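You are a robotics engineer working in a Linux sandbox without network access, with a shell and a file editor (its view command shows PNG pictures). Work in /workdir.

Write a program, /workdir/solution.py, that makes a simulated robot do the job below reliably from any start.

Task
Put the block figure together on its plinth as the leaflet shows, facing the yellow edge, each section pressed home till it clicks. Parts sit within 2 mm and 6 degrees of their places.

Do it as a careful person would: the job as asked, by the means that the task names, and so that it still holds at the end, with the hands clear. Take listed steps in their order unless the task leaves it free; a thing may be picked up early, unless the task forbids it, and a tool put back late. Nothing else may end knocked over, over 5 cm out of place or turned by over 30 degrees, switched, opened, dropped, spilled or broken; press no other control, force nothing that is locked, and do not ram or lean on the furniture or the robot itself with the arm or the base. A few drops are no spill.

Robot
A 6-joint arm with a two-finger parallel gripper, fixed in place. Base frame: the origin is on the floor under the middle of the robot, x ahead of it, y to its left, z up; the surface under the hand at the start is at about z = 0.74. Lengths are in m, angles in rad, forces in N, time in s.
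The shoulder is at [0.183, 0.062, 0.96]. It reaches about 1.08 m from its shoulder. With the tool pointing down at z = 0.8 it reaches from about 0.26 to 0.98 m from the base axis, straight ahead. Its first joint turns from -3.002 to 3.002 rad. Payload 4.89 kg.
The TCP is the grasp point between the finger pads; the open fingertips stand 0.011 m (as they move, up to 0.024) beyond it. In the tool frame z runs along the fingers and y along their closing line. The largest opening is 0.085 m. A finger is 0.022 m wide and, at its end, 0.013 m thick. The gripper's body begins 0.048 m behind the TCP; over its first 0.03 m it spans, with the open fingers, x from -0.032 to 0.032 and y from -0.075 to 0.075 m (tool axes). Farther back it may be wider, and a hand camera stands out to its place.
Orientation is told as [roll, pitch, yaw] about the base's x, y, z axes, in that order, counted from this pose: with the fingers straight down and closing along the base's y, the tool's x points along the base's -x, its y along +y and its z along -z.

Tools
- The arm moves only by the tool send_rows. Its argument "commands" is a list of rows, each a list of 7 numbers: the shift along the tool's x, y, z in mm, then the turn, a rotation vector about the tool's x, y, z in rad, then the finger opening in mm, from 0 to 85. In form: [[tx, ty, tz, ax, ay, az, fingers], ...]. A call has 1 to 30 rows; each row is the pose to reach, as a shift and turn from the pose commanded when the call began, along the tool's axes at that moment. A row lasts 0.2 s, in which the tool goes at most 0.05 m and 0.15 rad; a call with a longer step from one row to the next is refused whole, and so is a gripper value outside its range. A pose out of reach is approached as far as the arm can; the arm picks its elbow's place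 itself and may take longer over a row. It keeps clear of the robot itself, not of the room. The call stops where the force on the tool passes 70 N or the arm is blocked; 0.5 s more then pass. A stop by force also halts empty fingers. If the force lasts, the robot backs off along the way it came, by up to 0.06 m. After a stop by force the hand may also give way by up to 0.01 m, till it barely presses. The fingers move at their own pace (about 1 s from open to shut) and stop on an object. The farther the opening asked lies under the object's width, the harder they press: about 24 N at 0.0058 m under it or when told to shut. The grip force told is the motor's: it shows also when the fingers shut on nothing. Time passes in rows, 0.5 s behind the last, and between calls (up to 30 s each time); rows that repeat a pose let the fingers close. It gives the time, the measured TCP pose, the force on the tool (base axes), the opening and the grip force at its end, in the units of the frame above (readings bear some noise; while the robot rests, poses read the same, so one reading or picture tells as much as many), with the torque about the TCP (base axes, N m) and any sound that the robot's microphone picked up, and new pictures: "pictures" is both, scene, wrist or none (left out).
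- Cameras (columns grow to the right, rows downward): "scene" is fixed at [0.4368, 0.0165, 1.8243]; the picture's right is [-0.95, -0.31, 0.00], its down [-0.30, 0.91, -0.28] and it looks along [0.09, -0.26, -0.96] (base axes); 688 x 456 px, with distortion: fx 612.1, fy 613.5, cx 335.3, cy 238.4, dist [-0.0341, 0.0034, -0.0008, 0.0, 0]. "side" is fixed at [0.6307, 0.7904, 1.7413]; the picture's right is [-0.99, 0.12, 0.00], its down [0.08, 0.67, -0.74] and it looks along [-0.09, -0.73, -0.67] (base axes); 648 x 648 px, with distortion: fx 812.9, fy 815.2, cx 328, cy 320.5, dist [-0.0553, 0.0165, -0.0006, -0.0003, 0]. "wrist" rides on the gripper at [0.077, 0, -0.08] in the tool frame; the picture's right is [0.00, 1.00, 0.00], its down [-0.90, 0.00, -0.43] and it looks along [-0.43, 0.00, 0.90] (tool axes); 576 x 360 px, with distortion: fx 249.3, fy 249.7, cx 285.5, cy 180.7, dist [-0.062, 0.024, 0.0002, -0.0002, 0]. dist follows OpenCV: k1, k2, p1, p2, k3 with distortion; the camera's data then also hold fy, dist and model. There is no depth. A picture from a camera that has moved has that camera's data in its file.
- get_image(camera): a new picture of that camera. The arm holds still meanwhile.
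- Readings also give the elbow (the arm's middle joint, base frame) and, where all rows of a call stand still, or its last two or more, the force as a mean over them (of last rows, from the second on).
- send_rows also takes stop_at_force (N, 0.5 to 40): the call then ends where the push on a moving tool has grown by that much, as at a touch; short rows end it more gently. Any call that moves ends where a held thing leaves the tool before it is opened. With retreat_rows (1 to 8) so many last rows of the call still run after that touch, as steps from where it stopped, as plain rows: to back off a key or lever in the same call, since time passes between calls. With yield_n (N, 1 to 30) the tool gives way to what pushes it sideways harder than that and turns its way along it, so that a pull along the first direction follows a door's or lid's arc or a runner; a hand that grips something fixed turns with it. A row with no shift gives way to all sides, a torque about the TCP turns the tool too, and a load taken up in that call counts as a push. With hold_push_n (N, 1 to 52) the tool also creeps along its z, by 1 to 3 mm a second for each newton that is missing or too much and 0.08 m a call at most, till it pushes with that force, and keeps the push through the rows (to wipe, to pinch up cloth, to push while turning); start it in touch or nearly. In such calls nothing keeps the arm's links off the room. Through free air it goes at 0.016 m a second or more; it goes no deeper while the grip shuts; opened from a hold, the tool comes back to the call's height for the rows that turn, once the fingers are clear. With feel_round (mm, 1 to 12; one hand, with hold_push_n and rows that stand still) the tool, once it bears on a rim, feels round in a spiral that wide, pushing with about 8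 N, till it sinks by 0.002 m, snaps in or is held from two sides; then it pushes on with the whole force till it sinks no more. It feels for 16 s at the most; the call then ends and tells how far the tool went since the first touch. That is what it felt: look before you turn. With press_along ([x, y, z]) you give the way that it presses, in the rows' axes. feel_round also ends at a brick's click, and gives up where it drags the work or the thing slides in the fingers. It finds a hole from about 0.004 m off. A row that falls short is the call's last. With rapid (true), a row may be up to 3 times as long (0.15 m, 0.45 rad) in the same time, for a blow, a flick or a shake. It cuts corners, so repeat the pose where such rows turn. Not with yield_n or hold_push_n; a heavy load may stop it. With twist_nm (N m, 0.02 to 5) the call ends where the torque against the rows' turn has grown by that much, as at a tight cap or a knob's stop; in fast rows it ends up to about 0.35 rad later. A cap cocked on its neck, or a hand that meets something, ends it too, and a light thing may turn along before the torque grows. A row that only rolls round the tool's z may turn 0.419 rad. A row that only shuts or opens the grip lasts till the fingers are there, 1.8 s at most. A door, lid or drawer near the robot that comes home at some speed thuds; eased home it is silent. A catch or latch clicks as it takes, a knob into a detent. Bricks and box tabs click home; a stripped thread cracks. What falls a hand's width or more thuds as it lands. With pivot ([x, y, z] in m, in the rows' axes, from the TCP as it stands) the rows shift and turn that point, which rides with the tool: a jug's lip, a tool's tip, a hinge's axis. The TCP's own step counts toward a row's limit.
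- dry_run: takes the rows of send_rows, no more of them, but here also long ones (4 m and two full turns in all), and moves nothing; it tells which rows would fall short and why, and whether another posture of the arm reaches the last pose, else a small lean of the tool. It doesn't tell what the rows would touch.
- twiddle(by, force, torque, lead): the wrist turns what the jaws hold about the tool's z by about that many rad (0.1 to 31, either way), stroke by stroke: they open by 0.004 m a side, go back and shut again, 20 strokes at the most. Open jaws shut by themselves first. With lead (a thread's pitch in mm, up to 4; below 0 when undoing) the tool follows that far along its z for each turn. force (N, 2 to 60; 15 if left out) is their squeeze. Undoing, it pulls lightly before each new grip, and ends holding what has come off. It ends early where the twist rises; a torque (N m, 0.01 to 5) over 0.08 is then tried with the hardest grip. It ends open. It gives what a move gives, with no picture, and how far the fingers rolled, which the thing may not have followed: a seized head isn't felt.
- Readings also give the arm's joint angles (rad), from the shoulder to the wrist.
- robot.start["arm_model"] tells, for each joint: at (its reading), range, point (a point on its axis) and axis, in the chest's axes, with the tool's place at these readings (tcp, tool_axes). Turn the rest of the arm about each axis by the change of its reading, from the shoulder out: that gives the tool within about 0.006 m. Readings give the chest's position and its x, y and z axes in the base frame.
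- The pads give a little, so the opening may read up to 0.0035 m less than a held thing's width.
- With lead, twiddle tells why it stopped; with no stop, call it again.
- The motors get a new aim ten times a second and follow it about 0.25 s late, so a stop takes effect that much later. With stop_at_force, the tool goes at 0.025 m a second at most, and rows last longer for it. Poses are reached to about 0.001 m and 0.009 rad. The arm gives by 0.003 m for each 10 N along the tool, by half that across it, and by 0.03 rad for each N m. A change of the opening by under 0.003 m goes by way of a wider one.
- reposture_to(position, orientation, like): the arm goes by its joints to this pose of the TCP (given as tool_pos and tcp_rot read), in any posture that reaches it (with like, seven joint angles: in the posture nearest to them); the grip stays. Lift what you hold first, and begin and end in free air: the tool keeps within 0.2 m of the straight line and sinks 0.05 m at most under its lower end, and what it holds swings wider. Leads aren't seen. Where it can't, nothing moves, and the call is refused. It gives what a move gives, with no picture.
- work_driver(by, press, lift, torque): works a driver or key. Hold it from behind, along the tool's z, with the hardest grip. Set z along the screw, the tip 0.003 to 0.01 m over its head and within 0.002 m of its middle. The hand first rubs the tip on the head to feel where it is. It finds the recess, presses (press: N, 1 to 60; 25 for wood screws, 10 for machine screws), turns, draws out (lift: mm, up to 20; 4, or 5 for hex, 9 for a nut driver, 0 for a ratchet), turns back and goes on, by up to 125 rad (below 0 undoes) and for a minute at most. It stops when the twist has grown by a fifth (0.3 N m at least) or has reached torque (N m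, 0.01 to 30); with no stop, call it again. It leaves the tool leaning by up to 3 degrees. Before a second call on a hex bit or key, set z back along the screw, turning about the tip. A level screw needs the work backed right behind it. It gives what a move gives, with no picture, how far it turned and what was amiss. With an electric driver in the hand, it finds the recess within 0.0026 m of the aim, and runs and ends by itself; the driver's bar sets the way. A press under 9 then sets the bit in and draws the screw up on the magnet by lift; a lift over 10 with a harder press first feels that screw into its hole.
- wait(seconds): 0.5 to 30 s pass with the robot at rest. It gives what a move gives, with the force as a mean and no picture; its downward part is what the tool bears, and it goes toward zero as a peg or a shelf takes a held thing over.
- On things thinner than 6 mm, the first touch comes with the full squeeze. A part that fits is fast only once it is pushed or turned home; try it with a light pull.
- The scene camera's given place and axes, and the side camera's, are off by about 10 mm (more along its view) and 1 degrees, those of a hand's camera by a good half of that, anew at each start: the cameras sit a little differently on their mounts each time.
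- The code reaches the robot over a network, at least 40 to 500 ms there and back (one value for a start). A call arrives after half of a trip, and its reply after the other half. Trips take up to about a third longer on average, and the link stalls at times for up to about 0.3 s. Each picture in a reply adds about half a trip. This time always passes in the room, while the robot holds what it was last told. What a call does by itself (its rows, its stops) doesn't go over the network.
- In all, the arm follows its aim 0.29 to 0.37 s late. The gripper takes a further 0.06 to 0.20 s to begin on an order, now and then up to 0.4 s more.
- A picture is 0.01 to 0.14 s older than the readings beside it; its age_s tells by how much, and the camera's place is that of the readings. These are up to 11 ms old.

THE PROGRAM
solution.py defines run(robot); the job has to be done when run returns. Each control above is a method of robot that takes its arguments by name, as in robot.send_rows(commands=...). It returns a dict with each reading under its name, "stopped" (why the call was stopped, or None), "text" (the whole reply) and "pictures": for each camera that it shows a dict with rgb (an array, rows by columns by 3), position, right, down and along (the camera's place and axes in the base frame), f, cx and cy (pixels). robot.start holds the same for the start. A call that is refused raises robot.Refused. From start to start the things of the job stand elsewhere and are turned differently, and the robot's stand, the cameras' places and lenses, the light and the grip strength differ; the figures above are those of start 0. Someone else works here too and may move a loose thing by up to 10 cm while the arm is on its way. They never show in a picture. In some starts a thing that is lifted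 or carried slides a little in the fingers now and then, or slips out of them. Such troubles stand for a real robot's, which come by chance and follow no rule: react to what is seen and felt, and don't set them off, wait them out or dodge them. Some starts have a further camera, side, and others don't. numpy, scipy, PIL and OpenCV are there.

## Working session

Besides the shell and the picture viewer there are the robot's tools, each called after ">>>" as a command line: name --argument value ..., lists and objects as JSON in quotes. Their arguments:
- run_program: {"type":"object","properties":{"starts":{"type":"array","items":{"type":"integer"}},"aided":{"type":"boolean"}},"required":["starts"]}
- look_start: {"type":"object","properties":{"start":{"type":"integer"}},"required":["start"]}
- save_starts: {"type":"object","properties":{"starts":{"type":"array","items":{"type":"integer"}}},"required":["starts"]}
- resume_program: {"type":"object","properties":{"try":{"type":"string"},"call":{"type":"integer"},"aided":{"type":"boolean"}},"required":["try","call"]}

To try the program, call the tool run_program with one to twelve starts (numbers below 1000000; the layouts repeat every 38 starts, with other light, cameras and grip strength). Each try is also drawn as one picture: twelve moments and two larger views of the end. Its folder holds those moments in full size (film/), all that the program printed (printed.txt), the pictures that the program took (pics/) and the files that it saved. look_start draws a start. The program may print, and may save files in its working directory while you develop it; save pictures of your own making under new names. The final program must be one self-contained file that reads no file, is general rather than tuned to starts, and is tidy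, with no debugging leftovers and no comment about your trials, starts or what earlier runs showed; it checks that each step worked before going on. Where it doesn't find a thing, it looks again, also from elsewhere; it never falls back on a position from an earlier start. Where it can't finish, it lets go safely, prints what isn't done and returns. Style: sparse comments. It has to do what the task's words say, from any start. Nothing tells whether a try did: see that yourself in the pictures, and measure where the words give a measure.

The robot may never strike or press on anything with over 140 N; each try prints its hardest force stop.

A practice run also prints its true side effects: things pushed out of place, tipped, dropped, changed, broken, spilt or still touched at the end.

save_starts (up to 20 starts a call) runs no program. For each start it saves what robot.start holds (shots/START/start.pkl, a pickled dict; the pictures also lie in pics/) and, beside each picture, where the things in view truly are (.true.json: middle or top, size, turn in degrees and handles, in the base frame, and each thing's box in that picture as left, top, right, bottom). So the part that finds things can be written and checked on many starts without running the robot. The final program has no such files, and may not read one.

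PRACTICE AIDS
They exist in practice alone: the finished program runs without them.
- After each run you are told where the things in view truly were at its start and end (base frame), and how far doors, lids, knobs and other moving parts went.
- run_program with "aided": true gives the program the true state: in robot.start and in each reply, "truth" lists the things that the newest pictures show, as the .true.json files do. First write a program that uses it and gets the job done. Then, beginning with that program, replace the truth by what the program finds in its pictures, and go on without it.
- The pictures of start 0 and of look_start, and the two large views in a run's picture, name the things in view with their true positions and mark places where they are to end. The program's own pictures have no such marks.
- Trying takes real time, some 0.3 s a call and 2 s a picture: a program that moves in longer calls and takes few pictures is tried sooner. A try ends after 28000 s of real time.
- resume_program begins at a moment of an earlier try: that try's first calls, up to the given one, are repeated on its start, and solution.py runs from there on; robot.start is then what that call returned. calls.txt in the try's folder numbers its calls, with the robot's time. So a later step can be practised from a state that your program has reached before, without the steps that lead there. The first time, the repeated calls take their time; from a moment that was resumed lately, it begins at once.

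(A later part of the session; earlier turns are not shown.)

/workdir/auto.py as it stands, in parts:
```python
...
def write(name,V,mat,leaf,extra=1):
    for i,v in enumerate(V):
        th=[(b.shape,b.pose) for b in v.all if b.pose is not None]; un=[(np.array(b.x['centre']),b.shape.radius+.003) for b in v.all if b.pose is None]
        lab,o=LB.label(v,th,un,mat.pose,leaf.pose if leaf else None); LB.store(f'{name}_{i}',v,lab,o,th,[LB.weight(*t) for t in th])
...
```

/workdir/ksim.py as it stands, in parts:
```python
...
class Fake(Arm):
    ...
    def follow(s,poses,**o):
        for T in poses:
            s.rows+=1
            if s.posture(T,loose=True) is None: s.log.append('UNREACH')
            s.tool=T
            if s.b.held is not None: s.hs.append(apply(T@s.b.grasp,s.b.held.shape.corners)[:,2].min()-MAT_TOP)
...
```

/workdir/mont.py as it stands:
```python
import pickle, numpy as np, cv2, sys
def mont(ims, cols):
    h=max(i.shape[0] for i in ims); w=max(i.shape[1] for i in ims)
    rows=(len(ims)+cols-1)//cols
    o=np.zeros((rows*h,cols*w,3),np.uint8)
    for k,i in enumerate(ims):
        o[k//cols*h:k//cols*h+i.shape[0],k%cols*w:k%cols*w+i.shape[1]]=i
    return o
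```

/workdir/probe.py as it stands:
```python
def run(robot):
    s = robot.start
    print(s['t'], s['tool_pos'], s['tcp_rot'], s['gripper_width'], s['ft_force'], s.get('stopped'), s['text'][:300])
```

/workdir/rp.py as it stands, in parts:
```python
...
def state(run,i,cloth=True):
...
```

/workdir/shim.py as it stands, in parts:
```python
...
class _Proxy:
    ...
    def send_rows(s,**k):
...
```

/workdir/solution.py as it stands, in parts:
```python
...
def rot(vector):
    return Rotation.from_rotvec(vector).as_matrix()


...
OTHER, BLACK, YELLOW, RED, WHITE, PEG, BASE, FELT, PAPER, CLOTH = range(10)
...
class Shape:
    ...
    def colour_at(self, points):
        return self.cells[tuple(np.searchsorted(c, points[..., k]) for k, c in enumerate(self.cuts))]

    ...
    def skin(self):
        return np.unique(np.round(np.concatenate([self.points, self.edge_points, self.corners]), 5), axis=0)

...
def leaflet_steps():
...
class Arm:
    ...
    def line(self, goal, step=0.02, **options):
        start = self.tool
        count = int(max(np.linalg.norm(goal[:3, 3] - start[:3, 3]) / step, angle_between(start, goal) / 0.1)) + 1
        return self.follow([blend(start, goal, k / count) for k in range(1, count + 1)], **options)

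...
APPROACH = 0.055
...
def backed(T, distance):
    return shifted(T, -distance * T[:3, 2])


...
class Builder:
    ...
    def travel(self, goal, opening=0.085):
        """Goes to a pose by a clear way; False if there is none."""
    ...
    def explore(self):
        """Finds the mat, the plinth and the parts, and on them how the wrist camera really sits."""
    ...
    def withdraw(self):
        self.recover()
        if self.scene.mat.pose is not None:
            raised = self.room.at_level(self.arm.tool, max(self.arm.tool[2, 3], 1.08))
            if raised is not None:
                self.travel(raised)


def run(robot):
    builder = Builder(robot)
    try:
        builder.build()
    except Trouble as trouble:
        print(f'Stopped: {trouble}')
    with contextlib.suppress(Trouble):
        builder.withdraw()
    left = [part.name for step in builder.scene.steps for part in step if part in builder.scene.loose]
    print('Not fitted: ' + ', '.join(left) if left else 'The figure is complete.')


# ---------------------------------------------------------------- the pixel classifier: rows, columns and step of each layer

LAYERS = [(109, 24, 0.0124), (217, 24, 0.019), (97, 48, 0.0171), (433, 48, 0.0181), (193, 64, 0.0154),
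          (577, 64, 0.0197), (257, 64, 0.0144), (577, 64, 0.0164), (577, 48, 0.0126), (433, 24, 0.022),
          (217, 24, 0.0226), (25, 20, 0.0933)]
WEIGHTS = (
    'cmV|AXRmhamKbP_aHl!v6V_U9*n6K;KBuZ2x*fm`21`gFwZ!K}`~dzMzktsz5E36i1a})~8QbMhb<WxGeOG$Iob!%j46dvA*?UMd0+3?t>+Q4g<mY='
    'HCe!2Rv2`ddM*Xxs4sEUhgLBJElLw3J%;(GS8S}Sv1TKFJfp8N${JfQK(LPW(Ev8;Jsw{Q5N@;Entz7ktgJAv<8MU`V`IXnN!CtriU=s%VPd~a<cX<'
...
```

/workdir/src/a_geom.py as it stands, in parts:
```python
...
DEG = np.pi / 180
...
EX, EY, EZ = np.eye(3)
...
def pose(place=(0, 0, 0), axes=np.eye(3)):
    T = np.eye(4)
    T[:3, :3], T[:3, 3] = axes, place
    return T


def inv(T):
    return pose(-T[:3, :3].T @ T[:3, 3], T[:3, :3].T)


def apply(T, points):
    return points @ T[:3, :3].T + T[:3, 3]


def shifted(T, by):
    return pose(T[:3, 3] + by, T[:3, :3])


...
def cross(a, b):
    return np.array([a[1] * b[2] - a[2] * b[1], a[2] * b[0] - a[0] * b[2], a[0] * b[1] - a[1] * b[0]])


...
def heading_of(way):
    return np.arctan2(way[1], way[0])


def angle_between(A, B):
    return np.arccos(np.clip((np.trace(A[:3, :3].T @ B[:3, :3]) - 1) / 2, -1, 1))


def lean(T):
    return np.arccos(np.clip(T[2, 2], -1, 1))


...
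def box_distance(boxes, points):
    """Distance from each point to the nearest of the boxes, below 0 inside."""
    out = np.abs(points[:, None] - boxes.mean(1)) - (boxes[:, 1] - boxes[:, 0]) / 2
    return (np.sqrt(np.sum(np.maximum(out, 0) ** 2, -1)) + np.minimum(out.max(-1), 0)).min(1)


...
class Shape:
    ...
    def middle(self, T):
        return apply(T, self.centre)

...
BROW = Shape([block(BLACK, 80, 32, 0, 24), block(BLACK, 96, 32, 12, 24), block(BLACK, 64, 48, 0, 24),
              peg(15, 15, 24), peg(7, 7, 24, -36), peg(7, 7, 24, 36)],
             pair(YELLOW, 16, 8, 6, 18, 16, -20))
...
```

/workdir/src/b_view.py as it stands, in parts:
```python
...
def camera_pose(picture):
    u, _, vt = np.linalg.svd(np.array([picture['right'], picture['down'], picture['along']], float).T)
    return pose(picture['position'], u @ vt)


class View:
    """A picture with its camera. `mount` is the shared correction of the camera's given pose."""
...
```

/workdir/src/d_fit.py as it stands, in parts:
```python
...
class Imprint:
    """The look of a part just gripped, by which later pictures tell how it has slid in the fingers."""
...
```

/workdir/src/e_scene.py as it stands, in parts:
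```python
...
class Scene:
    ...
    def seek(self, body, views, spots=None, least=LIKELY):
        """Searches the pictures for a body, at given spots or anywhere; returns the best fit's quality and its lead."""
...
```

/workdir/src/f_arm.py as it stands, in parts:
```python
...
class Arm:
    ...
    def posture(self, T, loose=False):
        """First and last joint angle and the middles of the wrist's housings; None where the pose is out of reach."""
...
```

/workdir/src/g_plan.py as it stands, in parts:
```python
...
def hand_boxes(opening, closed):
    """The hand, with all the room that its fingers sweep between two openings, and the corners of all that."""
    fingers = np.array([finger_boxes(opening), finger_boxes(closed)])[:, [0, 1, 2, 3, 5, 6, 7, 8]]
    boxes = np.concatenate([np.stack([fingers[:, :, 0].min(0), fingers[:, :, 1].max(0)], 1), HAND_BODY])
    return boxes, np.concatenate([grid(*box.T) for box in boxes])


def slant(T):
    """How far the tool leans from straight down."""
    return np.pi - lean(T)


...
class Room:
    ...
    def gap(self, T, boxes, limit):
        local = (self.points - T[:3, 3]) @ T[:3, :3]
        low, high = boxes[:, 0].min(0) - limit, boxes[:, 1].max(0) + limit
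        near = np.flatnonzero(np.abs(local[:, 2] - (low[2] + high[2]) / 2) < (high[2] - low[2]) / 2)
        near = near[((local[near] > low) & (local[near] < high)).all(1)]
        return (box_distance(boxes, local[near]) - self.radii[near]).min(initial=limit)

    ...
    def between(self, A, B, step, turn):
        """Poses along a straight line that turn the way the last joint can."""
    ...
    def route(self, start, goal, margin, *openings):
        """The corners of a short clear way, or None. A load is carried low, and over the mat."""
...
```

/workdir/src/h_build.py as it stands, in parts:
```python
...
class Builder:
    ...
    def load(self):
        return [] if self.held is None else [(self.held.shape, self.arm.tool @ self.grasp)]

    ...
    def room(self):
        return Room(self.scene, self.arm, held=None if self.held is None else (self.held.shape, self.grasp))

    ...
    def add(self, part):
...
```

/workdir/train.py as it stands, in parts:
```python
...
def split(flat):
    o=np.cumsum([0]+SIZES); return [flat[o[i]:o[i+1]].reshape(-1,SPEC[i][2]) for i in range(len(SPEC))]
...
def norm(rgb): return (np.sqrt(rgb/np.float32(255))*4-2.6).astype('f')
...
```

View /workdir/v/a.png

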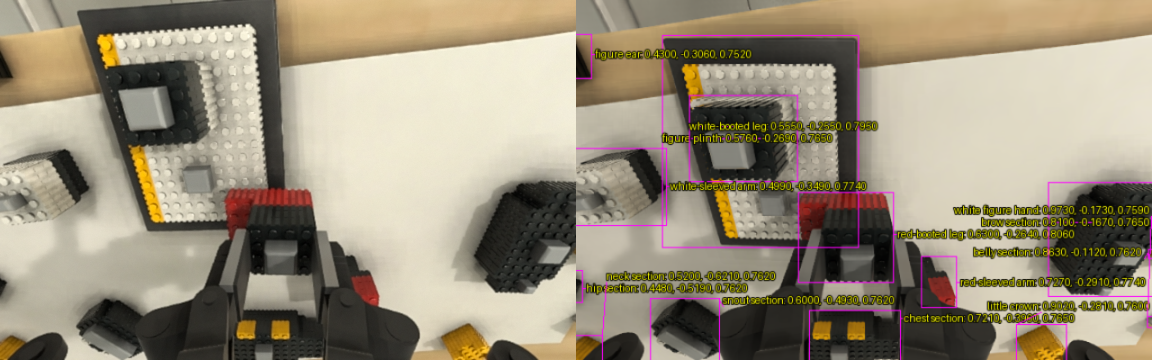

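```bash
cd /workdir && export OPENBLAS_NUM_THREADS=1 MALLOC_TRIM_THRESHOLD_=1000000000 MALLOC_MMAP_THRESHOLD_=33554432 MALLOC_TOP_PAD_=67108864; cat > t9.py <<'E'
from rp import *
b,V,parts=state('runs/023_start175',58); a=b.arm; room=b.room
P=np.concatenate([apply(T,s.skin) for s,T in b.scene.figure.pieces]); tree=cKDTree(P)
def links(T):
    sw,roll,h=a.posture(T,True)[:3]; side=np.array([-np.sin(sw),np.cos(sw),0]); end=h[3]-a.base
    flat=end-side*(end@side); d=np.linalg.norm(flat); u=flat/d; up=np.cross(u,side)
    c=(a.upper**2-a.fore**2+d*d)/2/d; el=u*c+up*np.sqrt(max(a.upper**2-c*c,0))+side*(end@side)
    return el+a.base,h[3],h
S=[]
for f in sorted(glob.glob('runs/022_start175/pics/*wrist.json')):
    n=int(f.split('/')[-1][:3])
    if 227<=n<=313:
        T=camera_pose(json.load(open(f)))@inv(b.lens); S.append((n,T))
for (n,A),(m,B) in zip(S,S[1:]):
    way=room.route(A,B,0.016,0.085,0.085) or room.route(A,B,0.006,0.085,0.085)
    if way is None: print(n,m,'none'); continue
    Ts=[T for X,Y in zip(way,way[1:]) for T in room.between(X,Y,0.01,0.05)] or [A]
    r=[]
    for T in Ts:
        if a.posture(T,True) is None: r.append((9,9,9,9,9,9)); continue
        e,w,h=links(T); r.append((tree.query(np.linspace(e,w,30))[0].min(),*tree.query(h)[0][:4],0))
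    r=np.array(r)*1000; print(n,m,len(way),'fore',round(r[:,0].min()),'housings',r[:,1:5].min(0).round(),'out',(r[:,0]>8000).sum(),'turn',round(angle_between(A,B)/DEG))
E
python3 t9.py
```

```text
227 229 3 fore 141 housings [292. 252. 200. 153.] out 0 turn 39
229 231 3 fore 117 housings [217. 132. 123. 120.] out 0 turn 75
231 233 3 fore 115 housings [218. 133. 121. 118.] out 0 turn 75
233 236 3 fore 140 housings [309. 250. 198. 151.] out 0 turn 0
236 238 3 fore 114 housings [216. 130. 120. 117.] out 0 turn 75
238 240 3 fore 94 housings [216. 131. 115.  99.] out 0 turn 71
240 250 3 fore 101 housings [271. 219. 163. 109.] out 0 turn 8
250 252 3 fore 108 housings [283. 222. 170. 126.] out 0 turn 1
252 255 4 fore 81 housings [245. 195. 138.  84.] out 0 turn 177
255 265 4 fore 86 housings [249. 197. 140.  88.] out 0 turn 177
265 267 3 fore 107 housings [282. 222. 169. 124.] out 0 turn 1
267 269 3 fore 80 housings [244. 194. 137.  83.] out 0 turn 8
269 278 3 fore 86 housings [251. 199. 143.  90.] out 0 turn 8
278 280 2 fore 108 housings [284. 223. 170. 126.] out 0 turn 0
280 283 4 fore 80 housings [245. 195. 137.  83.] out 0 turn 177
283 293 4 fore 85 housings [248. 197. 140.  87.] out 0 turn 177
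293 295 3 fore 108 housings [283. 222. 169. 126.] out 0 turn 1
295 297 3 fore 79 housings [243. 193. 136.  82.] out 0 turn 9
297 304 3 fore 85 housings [250. 198. 142.  89.] out 0 turn 9
304 307 3 fore 102 housings [194. 111.  99. 106.] out 0 turn 62
307 313 3 fore 66 housings [180. 101.  79.  85.] out 0 turn 0
```

```bash
cd /workdir && cp probe.py solution.py; sed -n '190,226p' runs/022_start175/calls.txt | awk '{printf "%s:%s ", $1,$2}'
```

```text
190:471.2 191:473.1 192:474.3 193:478.1 194:479.3 195:483.0 196:484.3 197:487.9 198:489.1 199:493.3 200:494.7 201:499.3 202:500.5 203:505.9 204:507.1 205:509.5 206:510.8 207:512.1 208:515.8 209:518.2 210:521.0 211:522.9 212:524.7 213:525.9 214:529.6 215:530.8 216:535.9 217:538.1 218:539.4 219:541.2 220:542.5 221:543.8 222:547.4 223:548.9 224:550.7 225:554.0 226:556.3 
```

>>> resume_program --try "022_start175" --call 272 --aided true

```text
start 175: the program ran to its end; ended at 655 s after 0 calls; force stops 0; side effects: none; picture: runs/027_start175/film.png
truly, at the start (base frame, m): figure plinth middle [0.706, -0.282, 0.765], turned 138.0 degrees; white-booted leg middle [0.845, -0.114, 0.771], turned 177.0 degrees; red-booted leg middle [0.476, -0.436, 0.771], turned -105.0 degrees; hip section middle [0.631, -0.51, 0.762], turned 129.0 degrees; belly section middle [0.962, -0.152, 0.762], turned -139.0 degrees; chest section middle [0.858, -0.425, 0.765], turned -93.0 degrees; neck section middle [0.491, -0.557, 0.76], turned -137.0 degrees; snout section middle [0.685, -0.641, 0.762], turned 132.0 degrees; brow section middle [1.081, -0.238, 0.765], turned -158.0 degrees; little crown middle [1.016, -0.094, 0.752], turned -106.0 degrees; figure ear middle [0.815, -0.251, 0.76], turned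 159.0 degrees; figure ear middle [0.664, -0.448, 0.76], turned 138.0 degrees; white-sleeved arm middle [0.584, -0.34, 0.774], turned 175.0 degrees; red-sleeved arm middle [0.88, -0.212, 0.774], turned 109.0 degrees; white figure hand middle [0.891, -0.293, 0.763], turned 82.0 degrees; red figure hand middle [0.52, -0.597, 0.76], turned -9.0 degrees
truly, at the end (base frame, m): figure plinth middle [0.706, -0.282, 0.765], turned 138.0 degrees; white-booted leg middle [0.729, -0.292, 0.795], turned 138.0 degrees; red-booted leg middle [0.683, -0.25, 0.799], turned 135.0 degrees; hip section middle [0.631, -0.51, 0.762], turned 129.0 degrees; belly section middle [0.71, -0.288, 0.831], turned 137.0 degrees; chest section middle [0.723, -0.3, 0.857], turned 137.0 degrees; neck section middle [0.708, -0.281, 0.888], turned -42.0 degrees; snout section middle [0.715, -0.283, 0.911], turned 137.0 degrees; brow section middle [1.081, -0.238, 0.765], turned -158.0 degrees; little crown middle [1.016, -0.094, 0.752], turned -106.0 degrees; figure ear middle [0.815, -0.251, 0.76], turned 159.0 degrees; figure ear middle [0.664, -0.448, 0.76], turned 138.0 degrees; white-sleeved arm middle [0.584, -0.34, 0.774], turned 175.0 degrees; red-sleeved arm middle [0.88, -0.212, 0.774], turned 110.0 degrees; white figure hand middle [0.891, -0.293, 0.763], turned 82.0 degrees; red figure hand middle [0.52, -0.597, 0.76], turned -9.0 degrees
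655.0 [1.0168, -0.1972, 0.9726] [1.035, -0.08, -1.833] 0.0 [0.6, 0.2, -0.1] None t: 655.0
tool_pos: [1.0168, -0.1972, 0.9726]
tcp_rot: [1.035, -0.08, -1.833]
ft_force: [0.6, 0.2, -0.1]
mean force: [0.01, 0.02, -0.04]
moment: [0.01, 0.03, -0.01]
gripper_width: 0.0
finger_force: 22.3
joint angles: [-0.349, 1.004, 0.0, 1.04, 3.081, 1.538, 1.457]
elbow: [0.4005, -0.1127, 1.1884]
joi
```

```bash
cd /workdir && cp good_021.py solution.py
```

```text
(no output)
```

```bash
cd /workdir && export OPENBLAS_NUM_THREADS=1 MALLOC_TRIM_THRESHOLD_=1000000000 MALLOC_MMAP_THRESHOLD_=33554432 MALLOC_TOP_PAD_=67108864; cat > t10.py <<'E'
from rp import *
b,V,parts=state('runs/023_start175',58); a=b.arm
def view(n,w):
    f=f'runs/022_start175/pics/{n}_wrist.json'; c=json.load(open(f)); c['rgb']=cv2.imread(f[:-4]+'png')[...,::-1].copy()
    return View(c,b.mount,None,camera_pose(c)@inv(b.lens),w)
brow=parts['brow section']; T0=brow.pose
print(b.scene.seek(brow,[view(304,.085),view(307,.057)],[brow.middle]),BROW.gap(T0,brow.pose))
v313,v317=view(313,.048),view(317,.048)
grasp=inv(v313.tool)@brow.pose; print(inv(grasp)[:3].round(3))
im=Imprint(v313,BROW,grasp); g2=im.follow(v317,grasp); print('slide',BROW.gap(grasp,g2))
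b.held,b.grasp,brow.pose=brow,grasp,None; room=b.room
A,B=shifted(v313.tool,EZ*.025),v317.tool
for m in (0.016,0.006):
    way=room.route(A,B,m,.048,.048)
    if way: break
print(m,[T[:3,3].round(3).tolist() for T in way])
P=np.concatenate([apply(T,s.skin) for s,T in b.scene.figure.pieces]); tree=cKDTree(P)
for X,Y in zip(way,way[1:]):
    for T in room.between(X,Y,0.022,0.13):
        p=a.posture(T,True)
        print(T[:3,3].round(3),round(slant(T)/DEG),'brow',round(tree.query(apply(T@grasp,BROW.skin))[0].min()*1000),'hand',round(box_distance(hand_boxes(.048,.048)[0],apply(inv(T),P)).min()*1000),'house',None if p is None else round(tree.query(p[2])[0].min()*1000))
E
python3 t10.py; python3 - <<'E'
import cv2,numpy as np
cv2.imwrite('/workdir/v/a.png',np.hstack([cv2.imread(f'/workdir/runs/022_start175/pics/{n}_wrist.png') for n in (227,313,317)]))
E
```

```text
(np.float64(-0.2811747230164805), np.float64(-0.2811747230164805)) (np.float64(0.0), np.float64(0.0))
[[ 0.852 -0.156 -0.499  0.065]
 [-0.129 -0.988  0.088  0.024]
 [-0.507 -0.011 -0.862  0.029]]
slide (np.float64(0.0), np.float64(0.0))
0.016 [[1.029, -0.283, 0.803], [1.029, -0.283, 0.91], [0.824, -0.262, 0.91], [0.824, -0.262, 0.96], [0.684, -0.262, 0.96]]
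[ 1.029 -0.283  0.824] 30 brow 245 hand 111 house 112
[ 1.029 -0.283  0.846] 30 brow 250 hand 113 house 129
[ 1.029 -0.283  0.867] 30 brow 256 hand 119 house 146
[ 1.029 -0.283  0.889] 30 brow 264 hand 129 house 165
[ 1.029 -0.283  0.91 ] 30 brow 267 hand 139 house 184
[ 1.012 -0.281  0.91 ] 29 brow 254 hand 127 house 178
[ 0.995 -0.279  0.91 ] 28 brow 239 hand 113 house 174
[ 0.978 -0.278  0.91 ] 28 brow 224 hand 101 house 171
[ 0.96  -0.276  0.91 ] 27 brow 208 hand 94 house 170
[ 0.943 -0.274  0.91 ] 27 brow 192 hand 82 house 170
[ 0.926 -0.272  0.91 ] 27 brow 177 hand 68 house 169
[ 0.909 -0.271  0.91 ] 27 brow 161 hand 58 house 168
[ 0.892 -0.269  0.91 ] 27 brow 146 hand 53 house 167
[ 0.875 -0.267  0.91 ] 28 brow 131 hand 52 house 169
[ 0.858 -0.265  0.91 ] 28 brow 117 hand 48 house 171
[ 0.841 -0.263  0.91 ] 29 brow 102 hand 34 house 174
[ 0.824 -0.262  0.91 ] 30 brow 86 hand 24 house 178
[ 0.824 -0.262  0.927] 30 brow 90 hand 40 house 193
[ 0.824 -0.262  0.944] 30 brow 97 hand 56 house 208
[ 0.824 -0.262  0.96 ] 30 brow 106 hand 67 house 223
[ 0.804 -0.262  0.96 ] 30 brow 91 hand 50 house 232
[ 0.784 -0.262  0.96 ] 30 brow 74 hand 37 house 240
[ 0.764 -0.262  0.96 ] 30 brow 56 hand 25 house 249
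[ 0.744 -0.262  0.96 ] 30 brow 40 hand 23 house 260
[ 0.724 -0.262  0.96 ] 30 brow 29 hand 23 house 271
[ 0.704 -0.262  0.96 ] 30 brow 20 hand 23 house 280
[ 0.684 -0.262  0.96 ] 30 brow 18 hand 28 house 286
```

View /workdir/v/a.png

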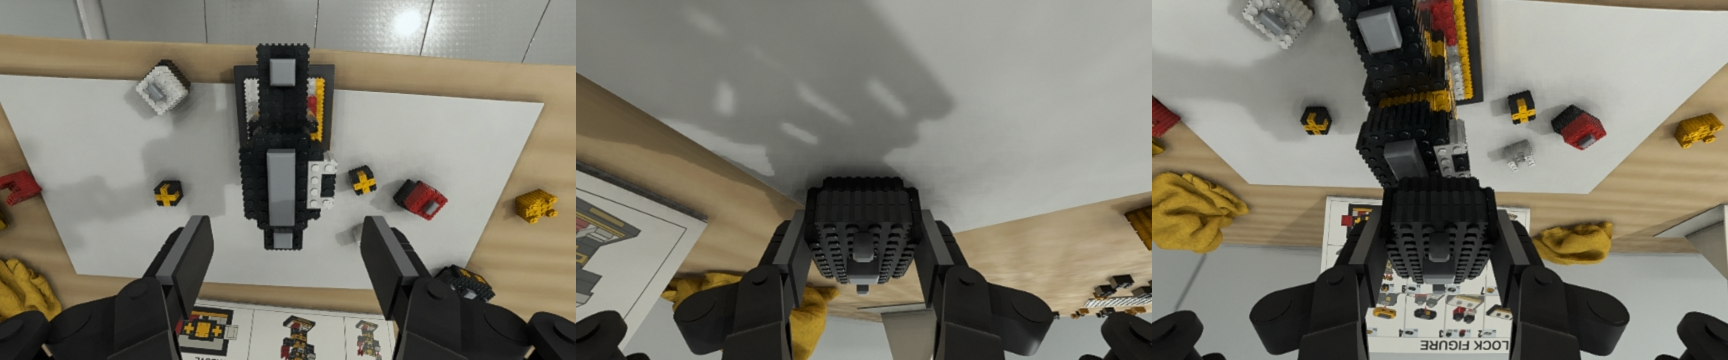

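```bash
cd /workdir && export OPENBLAS_NUM_THREADS=1 MALLOC_TRIM_THRESHOLD_=1000000000 MALLOC_MMAP_THRESHOLD_=33554432 MALLOC_TOP_PAD_=67108864; python3 - <<'E'
s=open('t10.py').read()
s=s.replace("print(b.scene.seek(brow,[view(304,.085),view(307,.057)],[brow.middle]),BROW.gap(T0,brow.pose))","""for ns in ((229,231,233),(236,238),(250,252),(265,267),(278,280),(293,295),(304,307)):
    q=b.scene.seek(brow,[view(n,.085) for n in ns]); print(ns,np.round(q,2),brow.middle.round(3),round(heading_of(brow.pose[:3,0])/DEG),round(lean(brow.pose)/DEG))""")
s=s.replace("        print(T[:3,3].round(3)","        if T[0,3]<.87: print(T[:3,3].round(3)")
open('t10.py','w').write(s)
E
python3 t10.py
```

```text
(229, 231, 233) [0.72 0.07] [ 1.08  -0.239  0.765] -157 0
(236, 238) [0.68 0.04] [ 1.08  -0.239  0.765] -158 0
(250, 252) [0.75 0.09] [ 1.066 -0.259  0.765] -159 0
(265, 267) [0.77 0.09] [ 1.066 -0.26   0.765] -159 0
(278, 280) [0.77 0.09] [ 1.066 -0.26   0.765] -159 0
(293, 295) [0.75 0.09] [ 1.066 -0.26   0.765] -159 0
(304, 307) [0.69 0.06] [ 1.053 -0.278  0.765] -167 0
[[ 0.866  0.    -0.5    0.025]
 [-0.001 -1.    -0.003 -0.001]
 [-0.5    0.003 -0.866  0.03 ]]
slide (np.float64(0.0), np.float64(0.0))
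0.016 [[1.029, -0.283, 0.803], [1.029, -0.283, 0.91], [0.824, -0.262, 0.91], [0.824, -0.262, 0.96], [0.684, -0.262, 0.96]]
[ 0.858 -0.265  0.91 ] 28 brow 74 hand 48 house 171
[ 0.841 -0.263  0.91 ] 29 brow 62 hand 34 house 174
[ 0.824 -0.262  0.91 ] 30 brow 53 hand 24 house 178
[ 0.824 -0.262  0.927] 30 brow 57 hand 40 house 193
[ 0.824 -0.262  0.944] 30 brow 61 hand 56 house 208
[ 0.824 -0.262  0.96 ] 30 brow 67 hand 67 house 223
[ 0.804 -0.262  0.96 ] 30 brow 49 hand 50 house 232
[ 0.784 -0.262  0.96 ] 30 brow 34 hand 37 house 240
[ 0.764 -0.262  0.96 ] 30 brow 26 hand 25 house 249
[ 0.744 -0.262  0.96 ] 30 brow 18 hand 23 house 260
[ 0.724 -0.262  0.96 ] 30 brow 17 hand 23 house 271
[ 0.704 -0.262  0.96 ] 30 brow 17 hand 23 house 280
[ 0.684 -0.262  0.96 ] 30 brow 16 hand 28 house 286
```

```bash
cd /workdir && export OPENBLAS_NUM_THREADS=1; cat > t11.py <<'E'
import pickle,glob,numpy as np,os
n=0
for run in sorted(glob.glob('runs/0*')):
    if not os.path.exists(run+'/log.pkl'): continue
    try: L=pickle.load(open(run+'/log.pkl','rb'))
    except Exception: continue
    last={}; ev=[]
    if not any(c.get('truth') for c in L): continue
    n+=1; heldsince={}
    for i,c in enumerate(L):
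        for x in c.get('truth') or []:
            if x['name']!='figure plinth': continue
            if 'p' in last:
                j,y=last['p']; d=np.array(x['centre'])-y['centre']; w=(x['yaw']-y['yaw']+180)%360-180
                if np.linalg.norm(d)>0.003 or abs(w)>2: ev.append(f"{j}->{i} {(d*1000).round()} {w:.0f} {L[j]['tag']}>{c['tag']} held {L[j].get('held')}>{c.get('held')}")
            last['p']=i,x
    if ev: print(run,ev)
print(n)
E
python3 t11.py
```

```text
60
```

```bash
cd /workdir && export OPENBLAS_NUM_THREADS=1; cat > t11.py <<'E'
import pickle,glob,numpy as np,os
NM={'left ear':'figure ear','right ear':'figure ear','white hand':'white figure hand','red hand':'red figure hand'}
worst=0
for run in sorted(glob.glob('runs/0*')):
    if not os.path.exists(run+'/log.pkl'): continue
    try: L=pickle.load(open(run+'/log.pkl','rb'))
    except Exception: continue
    last={}; ev=[]; held=set()
    if not any(c.get('truth') for c in L) or 'held' not in L[0]: continue
    for i,c in enumerate(L):
        if c['held']: held.add(NM.get(c['held'],c['held']))
        for x in c.get('truth') or []:
            k=x['name']
            if k in held or k=='figure ear': continue
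            if k in last:
                j,y=last[k]; d=np.linalg.norm(np.array(x['centre'])-y['centre']); w=(x['yaw']-y['yaw']+180)%360-180
                if k=='figure plinth': worst=max(worst,d)
                if d>0.008: ev.append(f"{k[:9]} {j}>{i} {d*1000:.0f}mm {w:.0f}d")
            last[k]=i,x
    if ev: print(run[5:],ev)
print(worst)
E
python3 t11.py
```

```text
009_start36 ['red-boote 23>24 70mm -10d', 'belly sec 62>63 114mm -37d', 'brow sect 62>63 11mm -18d']
011_start9 ['hip secti 23>24 64mm 0d', 'white-sle 23>24 13mm -20d']
012_start13 ['red figur 6>7 14mm -1d']
012_start16 ['white-sle 14>15 24mm 4d']
012_start19 ['little cr 1>2 17mm 23d', 'little cr 20>21 11mm 20d']
013_start20 ['neck sect 6>7 29mm -17d']
013_start22 ['white fig 8>9 79mm 0d']
013_start24 ['red figur 3>4 48mm -74d', 'little cr 7>8 96mm -55d', 'neck sect 10>11 8mm -4d', 'white-sle 10>11 17mm -22d']
013_start28 ['red-sleev 19>20 13mm -5d']
013_start31 ['red-sleev 18>19 9mm 10d', 'red-boote 25>26 8mm 5d']
013_start34 ['white-boo 4>5 11mm 2d', 'red-sleev 4>5 8mm -2d']
014_start82 ['red-sleev 83>84 217mm -83d']
014_start84 ['snout sec 40>41 98mm 7d']
014_start87 ['white-boo 10>11 98mm -1d']
014_start93 ['hip secti 24>25 98mm -8d']
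015_start86 ['white-boo 12>13 72mm 1d']
015_start93 ['belly sec 29>30 64mm 1d']
017_start102 ['white-boo 12>13 86mm 0d']
019_start151 ['snout sec 44>45 96mm -1d']
019_start155 ['hip secti 20>21 81mm 2d']
023_start175 ['hip secti 23>24 93mm 1d', 'brow sect 60>61 24mm -6d']
0.0014142135623730963
```

```bash
cd /workdir && ls -d runs/*start23 runs/*start61 runs/*start99 runs/*start137 2>/dev/null; for r in runs/*start23 runs/*start137; do ls $r | tr '\n' ' '; cat $r/printed.txt | head -5; grep -n "> add brow" $r/trace.txt; done
```

```text
runs/013_start23
runs/018_start137
calls.txt film.png log.pkl printed.txt solution.py trace.txt [('chest sec', 0), ('brow sect', 0), ('belly sec', 0), ('hip secti', 12), ('snout sec', 160), ('white-boo', 124), ('red-boote', 124), ('white-sle', 90), ('red-sleev', 90), ('neck sect', 17), ('little cr', 90), ('white han', 90), ('red hand', 15), ('left ear', 90), ('right ear', 180)]
t 479.0 cpu 37 pics 60
calls.txt film film.png pics printed.txt solution.py Trying again with the brow section: the fingers did not get the brow section.
The figure is complete.grep: runs/018_start137/trace.txt: No such file or directory
```

```bash
cd /workdir && export OPENBLAS_NUM_THREADS=1; python3 - <<'E'
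from dev import *
import types
st=pickle.load(open('shots/23/start.pkl','rb')); a=Arm(types.SimpleNamespace(start=st)); lens=inv(a.tool)@camera_pose(st['pictures']['wrist'])
S={}
for f in sorted(glob.glob('runs/022_start175/pics/*wrist.json')):
    n=int(f.split('/')[-1][:3])
    if 227<=n<=313: S[n]=(camera_pose(json.load(open(f)))@inv(lens)).round(5).tolist()
open('exp1.py','w').write('\n_S='+repr(S)+'''
def run(robot):
    b=Builder(robot); b.explore(); a=b.arm
    for part in [p for s in b.scene.steps for p in s][:7]: b.add(part)
    P=np.concatenate([apply(T,s.skin) for s,T in b.scene.figure.pieces]); tree=cKDTree(P)
    b.scene.loose.remove(b.scene.steps[6][0])
    def tell(tag):
        r=robot.send_rows(commands=[[0,0,0,0,0,0,a.opening*1000]],pictures='scene'); p=a.posture(a.tool,True)
        x=[(np.round(x['centre'],4).tolist(),x['yaw']) for x in r['truth'] if x['name'] in('figure plinth','chest section')][:1]
        print(tag,x,None if p is None else ('fore',round(tree.query(np.linspace(r['elbow'],p[2][3],40))[0].min()*1000),(tree.query(p[2])[0][2:4]*1000).round().tolist()),np.round(r['elbow'],3).tolist())
    tell('begin')
    for n in (229,231,238,240,252,255,265,269,283,297,304,307):
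        T=np.array(_S[n]); u,_,vt=np.linalg.svd(T[:3,:3]); T[:3,:3]=u@vt
        if not b.travel(T): print(n,'no way'); continue
        if n in (240,255,269,283,297,307):
            a.line(backed(T,-APPROACH),0.004,stop_at_force=6); tell(f'{n}+'); a.line(T,0.014)
        else: tell(n)
    b.withdraw()
''')
E
python3 - <<'E'
import subprocess
s=open('/workdir/good_021.py').read()+open('/workdir/exp1.py').read(); open('/workdir/solution.py','w').write(s)
E
```

```text
(no output)
```

>>> run_program --starts '[23]' --aided true

```text
start 23: the program ran to its end; ended at 526 s after 221 calls; force stops 0; side effects: none; picture: runs/028_start23/film.png
truly, at the start (base frame, m): figure plinth middle [0.706, -0.282, 0.765], turned 138.0 degrees; white-booted leg middle [0.845, -0.114, 0.771], turned 177.0 degrees; red-booted leg middle [0.476, -0.436, 0.771], turned -105.0 degrees; hip section middle [0.631, -0.51, 0.762], turned 129.0 degrees; belly section middle [0.962, -0.152, 0.762], turned -139.0 degrees; chest section middle [0.858, -0.425, 0.765], turned -93.0 degrees; neck section middle [0.491, -0.557, 0.76], turned -137.0 degrees; snout section middle [0.685, -0.641, 0.762], turned 132.0 degrees; brow section middle [1.081, -0.238, 0.765], turned -158.0 degrees; little crown middle [1.016, -0.094, 0.752], turned -106.0 degrees; figure ear middle [0.815, -0.251, 0.76], turned 159.0 degrees; figure ear middle [0.664, -0.448, 0.76], turned 138.0 degrees; white-sleeved arm middle [0.584, -0.34, 0.774], turned 175.0 degrees; red-sleeved arm middle [0.88, -0.212, 0.774], turned 109.0 degrees; white figure hand middle [0.891, -0.293, 0.763], turned 82.0 degrees; red figure hand middle [0.52, -0.597, 0.76], turned -9.0 degrees
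truly, at the end (base frame, m): figure plinth middle [0.705, -0.283, 0.764], turned 139.0 degrees; white-booted leg middle [0.728, -0.292, 0.794], turned 139.0 degrees; red-booted leg middle [0.692, -0.26, 0.793], turned 139.0 degrees; hip section middle [0.704, -0.282, 0.821], turned 139.0 degrees; belly section middle [0.704, -0.281, 0.839], turned 139.0 degrees; chest section middle [0.703, -0.281, 0.86], turned 138.0 degrees; neck section middle [0.703, -0.281, 0.881], turned -42.0 degrees; snout section middle [0.705, -0.278, 0.899], turned 138.0 degrees; brow section middle [1.081, -0.239, 0.765], turned -158.0 degrees; little crown middle [1.016, -0.094, 0.752], turned -106.0 degrees; figure ear middle [0.815, -0.252, 0.76], turned 159.0 degrees; figure ear middle [0.664, -0.448, 0.76], turned 138.0 degrees; white-sleeved arm middle [0.584, -0.341, 0.774], turned 175.0 degrees; red-sleeved arm middle [0.88, -0.213, 0.774], turned 110.0 degrees; white figure hand middle [0.891, -0.293, 0.763], turned 82.0 degrees; red figure hand middle [0.52, -0.598, 0.76], turned -10.0 degrees
begin [([0.706, -0.281, 0.764], 138.0)] ('fore', 323, [305.0, 323.0]) [0.242, -0.117, 1.324]
229 [([0.706, -0.281, 0.764], 138.0)] ('fore', 135, [194.0, 147.0]) [0.457, -0.092, 1.084]
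231 [([0.706, -0.281, 0.764], 138.0)] ('fore', 130, [126.0, 141.0]) [0.418, -0.201, 1.08]
238 [([0.706, -0.281, 0.764], 138.0)] ('fore', 128, [122.0, 139.0]) [0.416, -0.201, 1.084]
240+ [([0.706, -0.281, 0.764], 138.0)] ('fore', 63, [152.0, 101.0]) [0.468, -0.111, 1.011]
252 [([0.706, -0.281, 0.764], 138.0)] ('fore', 107, [171.0, 127.0]) [0.458, -0.111, 1.048]
255+ [([0.706, -0.282, 0.764], 138.0)] ('fore', 74, [147.0, 96.0]) [0.46, -0.115, 1.05]
265 [([0.706, -0.282, 0.764], 138.0)] ('fore', 107, [171.0, 126.0]) [0.457, -0.11, 1.054]
269+ [([0.706, -0.282, 0.764], 138.0)] ('fore', 63, [141.0, 90.0]) [0.46, -0.118, 1.038]
283+ [([0.706, -0.282, 0.764], 138.0)] ('fore', 64, [137.0, 87.0]) [0.458, -0.118, 1.047]
297+ [([0.706, -0.283, 0.764], 138.0)] ('fore', 63, [138.0, 87.0]) [0.457, -0.116, 1.045]
304 [([0.705, -0.283, 0.764], 139.0)] ('fore', 110, [175.0, 131.0]) [0.461, -0.11, 1.046]
307+ [([0.705, -0.283, 0.764], 139.0)] ('fore', 64, [76.0, 83.0]) [0.43, -0.194, 1.025]
```

```bash
cd /workdir && cp good_021.py solution.py
```

```text
(no output)
```

```bash
cd /workdir && python3 - <<'E'
s=open('/workdir/exp1.py').read().split('def run')[0]
s+='''
def run(robot):
    st=dict(robot.start); a=Arm(robot)
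    F=pose([0.705,-0.283,.747],rot(EZ*139*DEG)); parts=[p for s in leaflet_steps() for p in s][:7]
    P=np.concatenate([apply(F@p.goal,p.shape.skin[p.shape.colour_at(p.shape.skin*0.999+p.shape.centre*0.001)!=PEG]) for p in parts]); tree=cKDTree(P)
    def tell(tag):
        r=robot.send_rows(commands=[[0,0,0,0,0,0,85]],pictures='scene'); p=a.posture(a.tool,True)
        x=[(np.round(x['centre'],4).tolist(),x['yaw']) for x in r['truth'] if x['name'] in('figure plinth',)][:1]
        L=np.linspace(p[2][3],r['elbow'],40); d,i=tree.query(L); k=d.argmin()
        print(tag,x,'fore',round(d[k]*1000),'at',k*10,P[i[k]].round(3).tolist(),(tree.query(p[2])[0][2:4]*1000).round().tolist(),r['ft_force'])
        return x[0][0] if x else None
    T=np.array(_S[297]); u,_,vt=np.linalg.svd(T[:3,:3]); T[:3,:3]=u@vt
    sw,_,h=a.posture(T,True); side=np.array([-np.sin(sw),np.cos(sw),0]); way=T[:3,2]
    U=pose(h[1],rot(-side*22*DEG))@shifted(T,-h[1])
    print(U[:3,3],slant(U)/DEG)
    a.line(shifted(a.tool,np.array([-0.08,0,0.0])),0.03); a.line(shifted(U,np.array([-0.05,0,0.12])),0.03); a.line(U,0.01)
    first=tell(0)
    for k in range(5,16):
        a.line(shifted(U,way*0.005*k),0.003); now=tell(5*k)
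        if now and first and np.linalg.norm(np.array(now)-first)>0.008: break
    a.line(U,0.01)
'''
open('/workdir/solution.py','w').write(open('/workdir/good_021.py').read()+s)
E
```

```text
(no output)
```

>>> resume_program --try "028_start23" --call 221 --aided true

```text
start 23: the program ran to its end; ended at 561 s after 27 calls; force stops 0; side effects: none; picture: runs/029_start23/film.png
truly, at the start (base frame, m): figure plinth middle [0.706, -0.282, 0.765], turned 138.0 degrees; white-booted leg middle [0.845, -0.114, 0.771], turned 177.0 degrees; red-booted leg middle [0.476, -0.436, 0.771], turned -105.0 degrees; hip section middle [0.631, -0.51, 0.762], turned 129.0 degrees; belly section middle [0.962, -0.152, 0.762], turned -139.0 degrees; chest section middle [0.858, -0.425, 0.765], turned -93.0 degrees; neck section middle [0.491, -0.557, 0.76], turned -137.0 degrees; snout section middle [0.685, -0.641, 0.762], turned 132.0 degrees; brow section middle [1.081, -0.238, 0.765], turned -158.0 degrees; little crown middle [1.016, -0.094, 0.752], turned -106.0 degrees; figure ear middle [0.815, -0.251, 0.76], turned 159.0 degrees; figure ear middle [0.664, -0.448, 0.76], turned 138.0 degrees; white-sleeved arm middle [0.584, -0.34, 0.774], turned 175.0 degrees; red-sleeved arm middle [0.88, -0.212, 0.774], turned 109.0 degrees; white figure hand middle [0.891, -0.293, 0.763], turned 82.0 degrees; red figure hand middle [0.52, -0.597, 0.76], turned -9.0 degrees
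truly, at the end (base frame, m): figure plinth middle [0.706, -0.282, 0.765], turned 138.0 degrees; white-booted leg middle [0.729, -0.292, 0.795], turned 138.0 degrees; red-booted leg middle [0.694, -0.26, 0.795], turned 138.0 degrees; hip section middle [0.607, -0.462, 0.762], turned 128.0 degrees; belly section middle [0.646, -0.354, 0.784], turned 133.0 degrees; chest section middle [0.638, -0.36, 0.766], turned 133.0 degrees; neck section middle [0.587, -0.4, 0.763], turned -45.0 degrees; snout section middle [0.742, -0.23, 0.778], turned 100.0 degrees; brow section middle [1.089, -0.241, 0.765], turned -154.0 degrees; little crown middle [1.016, -0.094, 0.752], turned -106.0 degrees; figure ear middle [0.815, -0.251, 0.76], turned 159.0 degrees; figure ear middle [0.657, -0.456, 0.76], turned 140.0 degrees; white-sleeved arm middle [0.549, -0.349, 0.771], turned 125.0 degrees; red-sleeved arm middle [0.88, -0.212, 0.774], turned 109.0 degrees; white figure hand middle [0.891, -0.293, 0.763], turned 82.0 degrees; red figure hand middle [0.52, -0.597, 0.76], turned -9.0 degrees
[ 1.03971012 -0.23652034  0.92844115] 65.2856775206304
0 [([0.706, -0.282, 0.765], 138.0)] fore 81 at 40 [0.714, -0.248, 0.903] [138.0, 84.0] [0.2, -0.6, -0.1]
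25 [([0.706, -0.282, 0.765], 138.0)] fore 69 at 60 [0.714, -0.248, 0.903] [136.0, 80.0] [0.2, 0.5, 0.9]
30 [([0.706, -0.282, 0.765], 138.0)] fore 65 at 60 [0.714, -0.248, 0.903] [134.0, 79.0] [-0.7, 0.1, 0.6]
35 [([0.706, -0.282, 0.765], 138.0)] fore 63 at 70 [0.714, -0.248, 0.903] [134.0, 79.0] [1.2, 0.9, -0.2]
40 [([0.706, -0.282, 0.765], 138.0)] fore 59 at 70 [0.714, -0.248, 0.903] [133.0, 79.0] [0.4, 0.0, 1.0]
45 [([0.706, -0.282, 0.765], 138.0)] fore 57 at 80 [0.714, -0.248, 0.903] [133.0, 79.0] [1.3, 0.3, 0.2]
50 [([0.706, -0.282, 0.765], 138.0)] fore 53 at 80 [0.714, -0.248, 0.903] [132.0, 80.0] [-0.5, 0.1, -0.1]
55 [([0.706, -0.282, 0.765], 138.0)] fore 51 at 90 [0.714, -0.248, 0.903] [133.0, 82.0] [0.3, 0.3, 0.3]
60 [([0.706, -0.282, 0.765], 138.0)] fore 46 at 90 [0.714, -0.248, 0.903] [132.0, 83.0] [0.3, -0.2, -0.3]
65 [([0.706, -0.282, 0.765], 138.0)] fore 45 at 90 [0.714, -0.248, 0.903] [134.0, 85.0] [-0.5, -0.4, -0.1]
70 [([0.706, -0.282, 0.765], 138.0)] fore 42 at 100 [0.714, -0.248, 0.903] [134.0, 86.0] [-0.5, 0.2, 0.0]
75 [([0.706, -0.282, 0.765], 138.0)] fore 38 at 100 [0.714, -0.248, 0.903] [133.0, 87.0] [0.3, 0.3, 0.1]
```

```bash
cd /workdir && cp solution.py exp2_full.py; cp good_021.py solution.py
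```

```text
(no output)
```

```bash
cd /workdir && python3 - <<'E'
s=open('/workdir/exp2_full.py').read()
s=s.replace("""    st=dict(robot.start); a=Arm(robot)
    F=pose([0.705,-0.283,.747],rot(EZ*139*DEG)); parts""","""    b=Builder(robot); b.explore(); a=b.arm
    for part in [p for s in b.scene.steps for p in s][:7]: b.add(part)
    F=b.scene.figure.pose; parts""")
s=s.replace("    a.line(shifted(a.tool,np.array([-0.08,0,0.0])),0.03); a.line(shifted(U,np.array([-0.05,0,0.12])),0.03); a.line(U,0.01)","    print(b.travel(T)); a.line(U,0.01)")
s=s.replace("range(5,16)","range(2,16)")
open('/workdir/solution.py','w').write(s)
E
```

```text
(no output)
```

>>> run_program --starts '[23]' --aided true

```text
start 23: the program ran to its end; ended at 549 s after 237 calls; force stops 0; side effects: none; picture: runs/030_start23/film.png
truly, at the start (base frame, m): figure plinth middle [0.706, -0.282, 0.765], turned 138.0 degrees; white-booted leg middle [0.845, -0.114, 0.771], turned 177.0 degrees; red-booted leg middle [0.476, -0.436, 0.771], turned -105.0 degrees; hip section middle [0.631, -0.51, 0.762], turned 129.0 degrees; belly section middle [0.962, -0.152, 0.762], turned -139.0 degrees; chest section middle [0.858, -0.425, 0.765], turned -93.0 degrees; neck section middle [0.491, -0.557, 0.76], turned -137.0 degrees; snout section middle [0.685, -0.641, 0.762], turned 132.0 degrees; brow section middle [1.081, -0.238, 0.765], turned -158.0 degrees; little crown middle [1.016, -0.094, 0.752], turned -106.0 degrees; figure ear middle [0.815, -0.251, 0.76], turned 159.0 degrees; figure ear middle [0.664, -0.448, 0.76], turned 138.0 degrees; white-sleeved arm middle [0.584, -0.34, 0.774], turned 175.0 degrees; red-sleeved arm middle [0.88, -0.212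, 0.774], turned 109.0 degrees; white figure hand middle [0.891, -0.293, 0.763], turned 82.0 degrees; red figure hand middle [0.52, -0.597, 0.76], turned -9.0 degrees
truly, at the end (base frame, m): figure plinth middle [0.705, -0.284, 0.765], turned 138.0 degrees; white-booted leg middle [0.728, -0.294, 0.795], turned 138.0 degrees; red-booted leg middle [0.692, -0.262, 0.795], turned 138.0 degrees; hip section middle [0.705, -0.284, 0.822], turned 138.0 degrees; belly section middle [0.705, -0.284, 0.84], turned 138.0 degrees; chest section middle [0.705, -0.284, 0.861], turned 138.0 degrees; neck section middle [0.705, -0.284, 0.882], turned -42.0 degrees; snout section middle [0.708, -0.281, 0.9], turned 138.0 degrees; brow section middle [1.081, -0.239, 0.765], turned -158.0 degrees; little crown middle [1.016, -0.094, 0.752], turned -106.0 degrees; figure ear middle [0.815, -0.252, 0.76], turned 159.0 degrees; figure ear middle [0.664, -0.449, 0.76], turned 138.0 degrees; white-sleeved arm middle [0.583, -0.341, 0.774], turned 175.0 degrees; red-sleeved arm middle [0.88, -0.213, 0.774], turned 110.0 degrees; white figure hand middle [0.891, -0.294, 0.763], turned 82.0 degrees; red figure hand middle [0.52, -0.598, 0.76], turned -11.0 degrees
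Trying again with the chest section: the carry was cut short.
Trying again with the chest section: the chest section did not come up.
[ 1.03971012 -0.23652034  0.92844115] 65.2856775206304
True
0 [([0.706, -0.282, 0.765], 138.0)] fore 78 at 40 [0.716, -0.247, 0.904] [135.0, 81.0] [0.1, 0.0, 0.1]
10 [([0.706, -0.282, 0.765], 138.0)] fore 73 at 50 [0.716, -0.247, 0.904] [134.0, 79.0] [0.1, 1.1, 0.0]
15 [([0.706, -0.282, 0.765], 138.0)] fore 71 at 50 [0.716, -0.247, 0.904] [134.0, 79.0] [0.0, -0.3, -0.1]
20 [([0.706, -0.282, 0.765], 138.0)] fore 68 at 60 [0.716, -0.247, 0.904] [134.0, 78.0] [-0.1, -0.5, -0.8]
25 [([0.706, -0.282, 0.765], 138.0)] fore 67 at 60 [0.716, -0.247, 0.904] [133.0, 78.0] [-0.2, -0.5, 0.1]
30 [([0.706, -0.282, 0.765], 138.0)] fore 66 at 70 [0.716, -0.247, 0.904] [136.0, 81.0] [0.3, 0.9, 0.2]
35 [([0.706, -0.282, 0.765], 138.0)] fore 66 at 70 [0.716, -0.247, 0.904] [134.0, 80.0] [-0.5, -0.6, -0.1]
40 [([0.706, -0.283, 0.765], 138.0)] fore 76 at 70 [0.716, -0.247, 0.904] [146.0, 93.0] [-0.2, -0.1, 0.4]
45 [([0.706, -0.283, 0.765], 138.0)] fore 64 at 70 [0.716, -0.247, 0.904] [137.0, 83.0] [-0.1, 0.5, -0.4]
50 [([0.706, -0.283, 0.765], 138.0)] fore 74 at 80 [0.716, -0.247, 0.904] [147.0, 95.0] [0.7, -0.2, 0.0]
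55 [([0.706, -0.284, 0.765], 138.0)] fore 73 at 90 [0.716, -0.247, 0.904] [151.0, 100.0] [0.2, -0.4, 0.1]
60 [([0.704, -0.285, 0.769], 139.0)] fore 46 at 90 [0.716, -0.247, 0.904] [132.0, 82.0] [0.4, 0.1, -0.3]
65 [([0.704, -0.285, 0.77], 138.0)] fore 42 at 90 [0.716, -0.247, 0.904] [132.0, 83.0] [0.3, 0.2, 0.2]
70 [([0.704, -0.286, 0.77], 138.0)] fore 39 at 100 [0.716, -0.247, 0.904] [132.0, 85.0] [-0.1, -0.7, -0.3]
75 [([0.704, -0.286, 0.769], 138.0)] fore 38 at 100 [0.716, -0.247, 0.904] [133.0, 86.0] [-0.4, 0.3, -0.3]
```

```bash
cd /workdir && cp good_021.py solution.py
```

```text
(no output)
```

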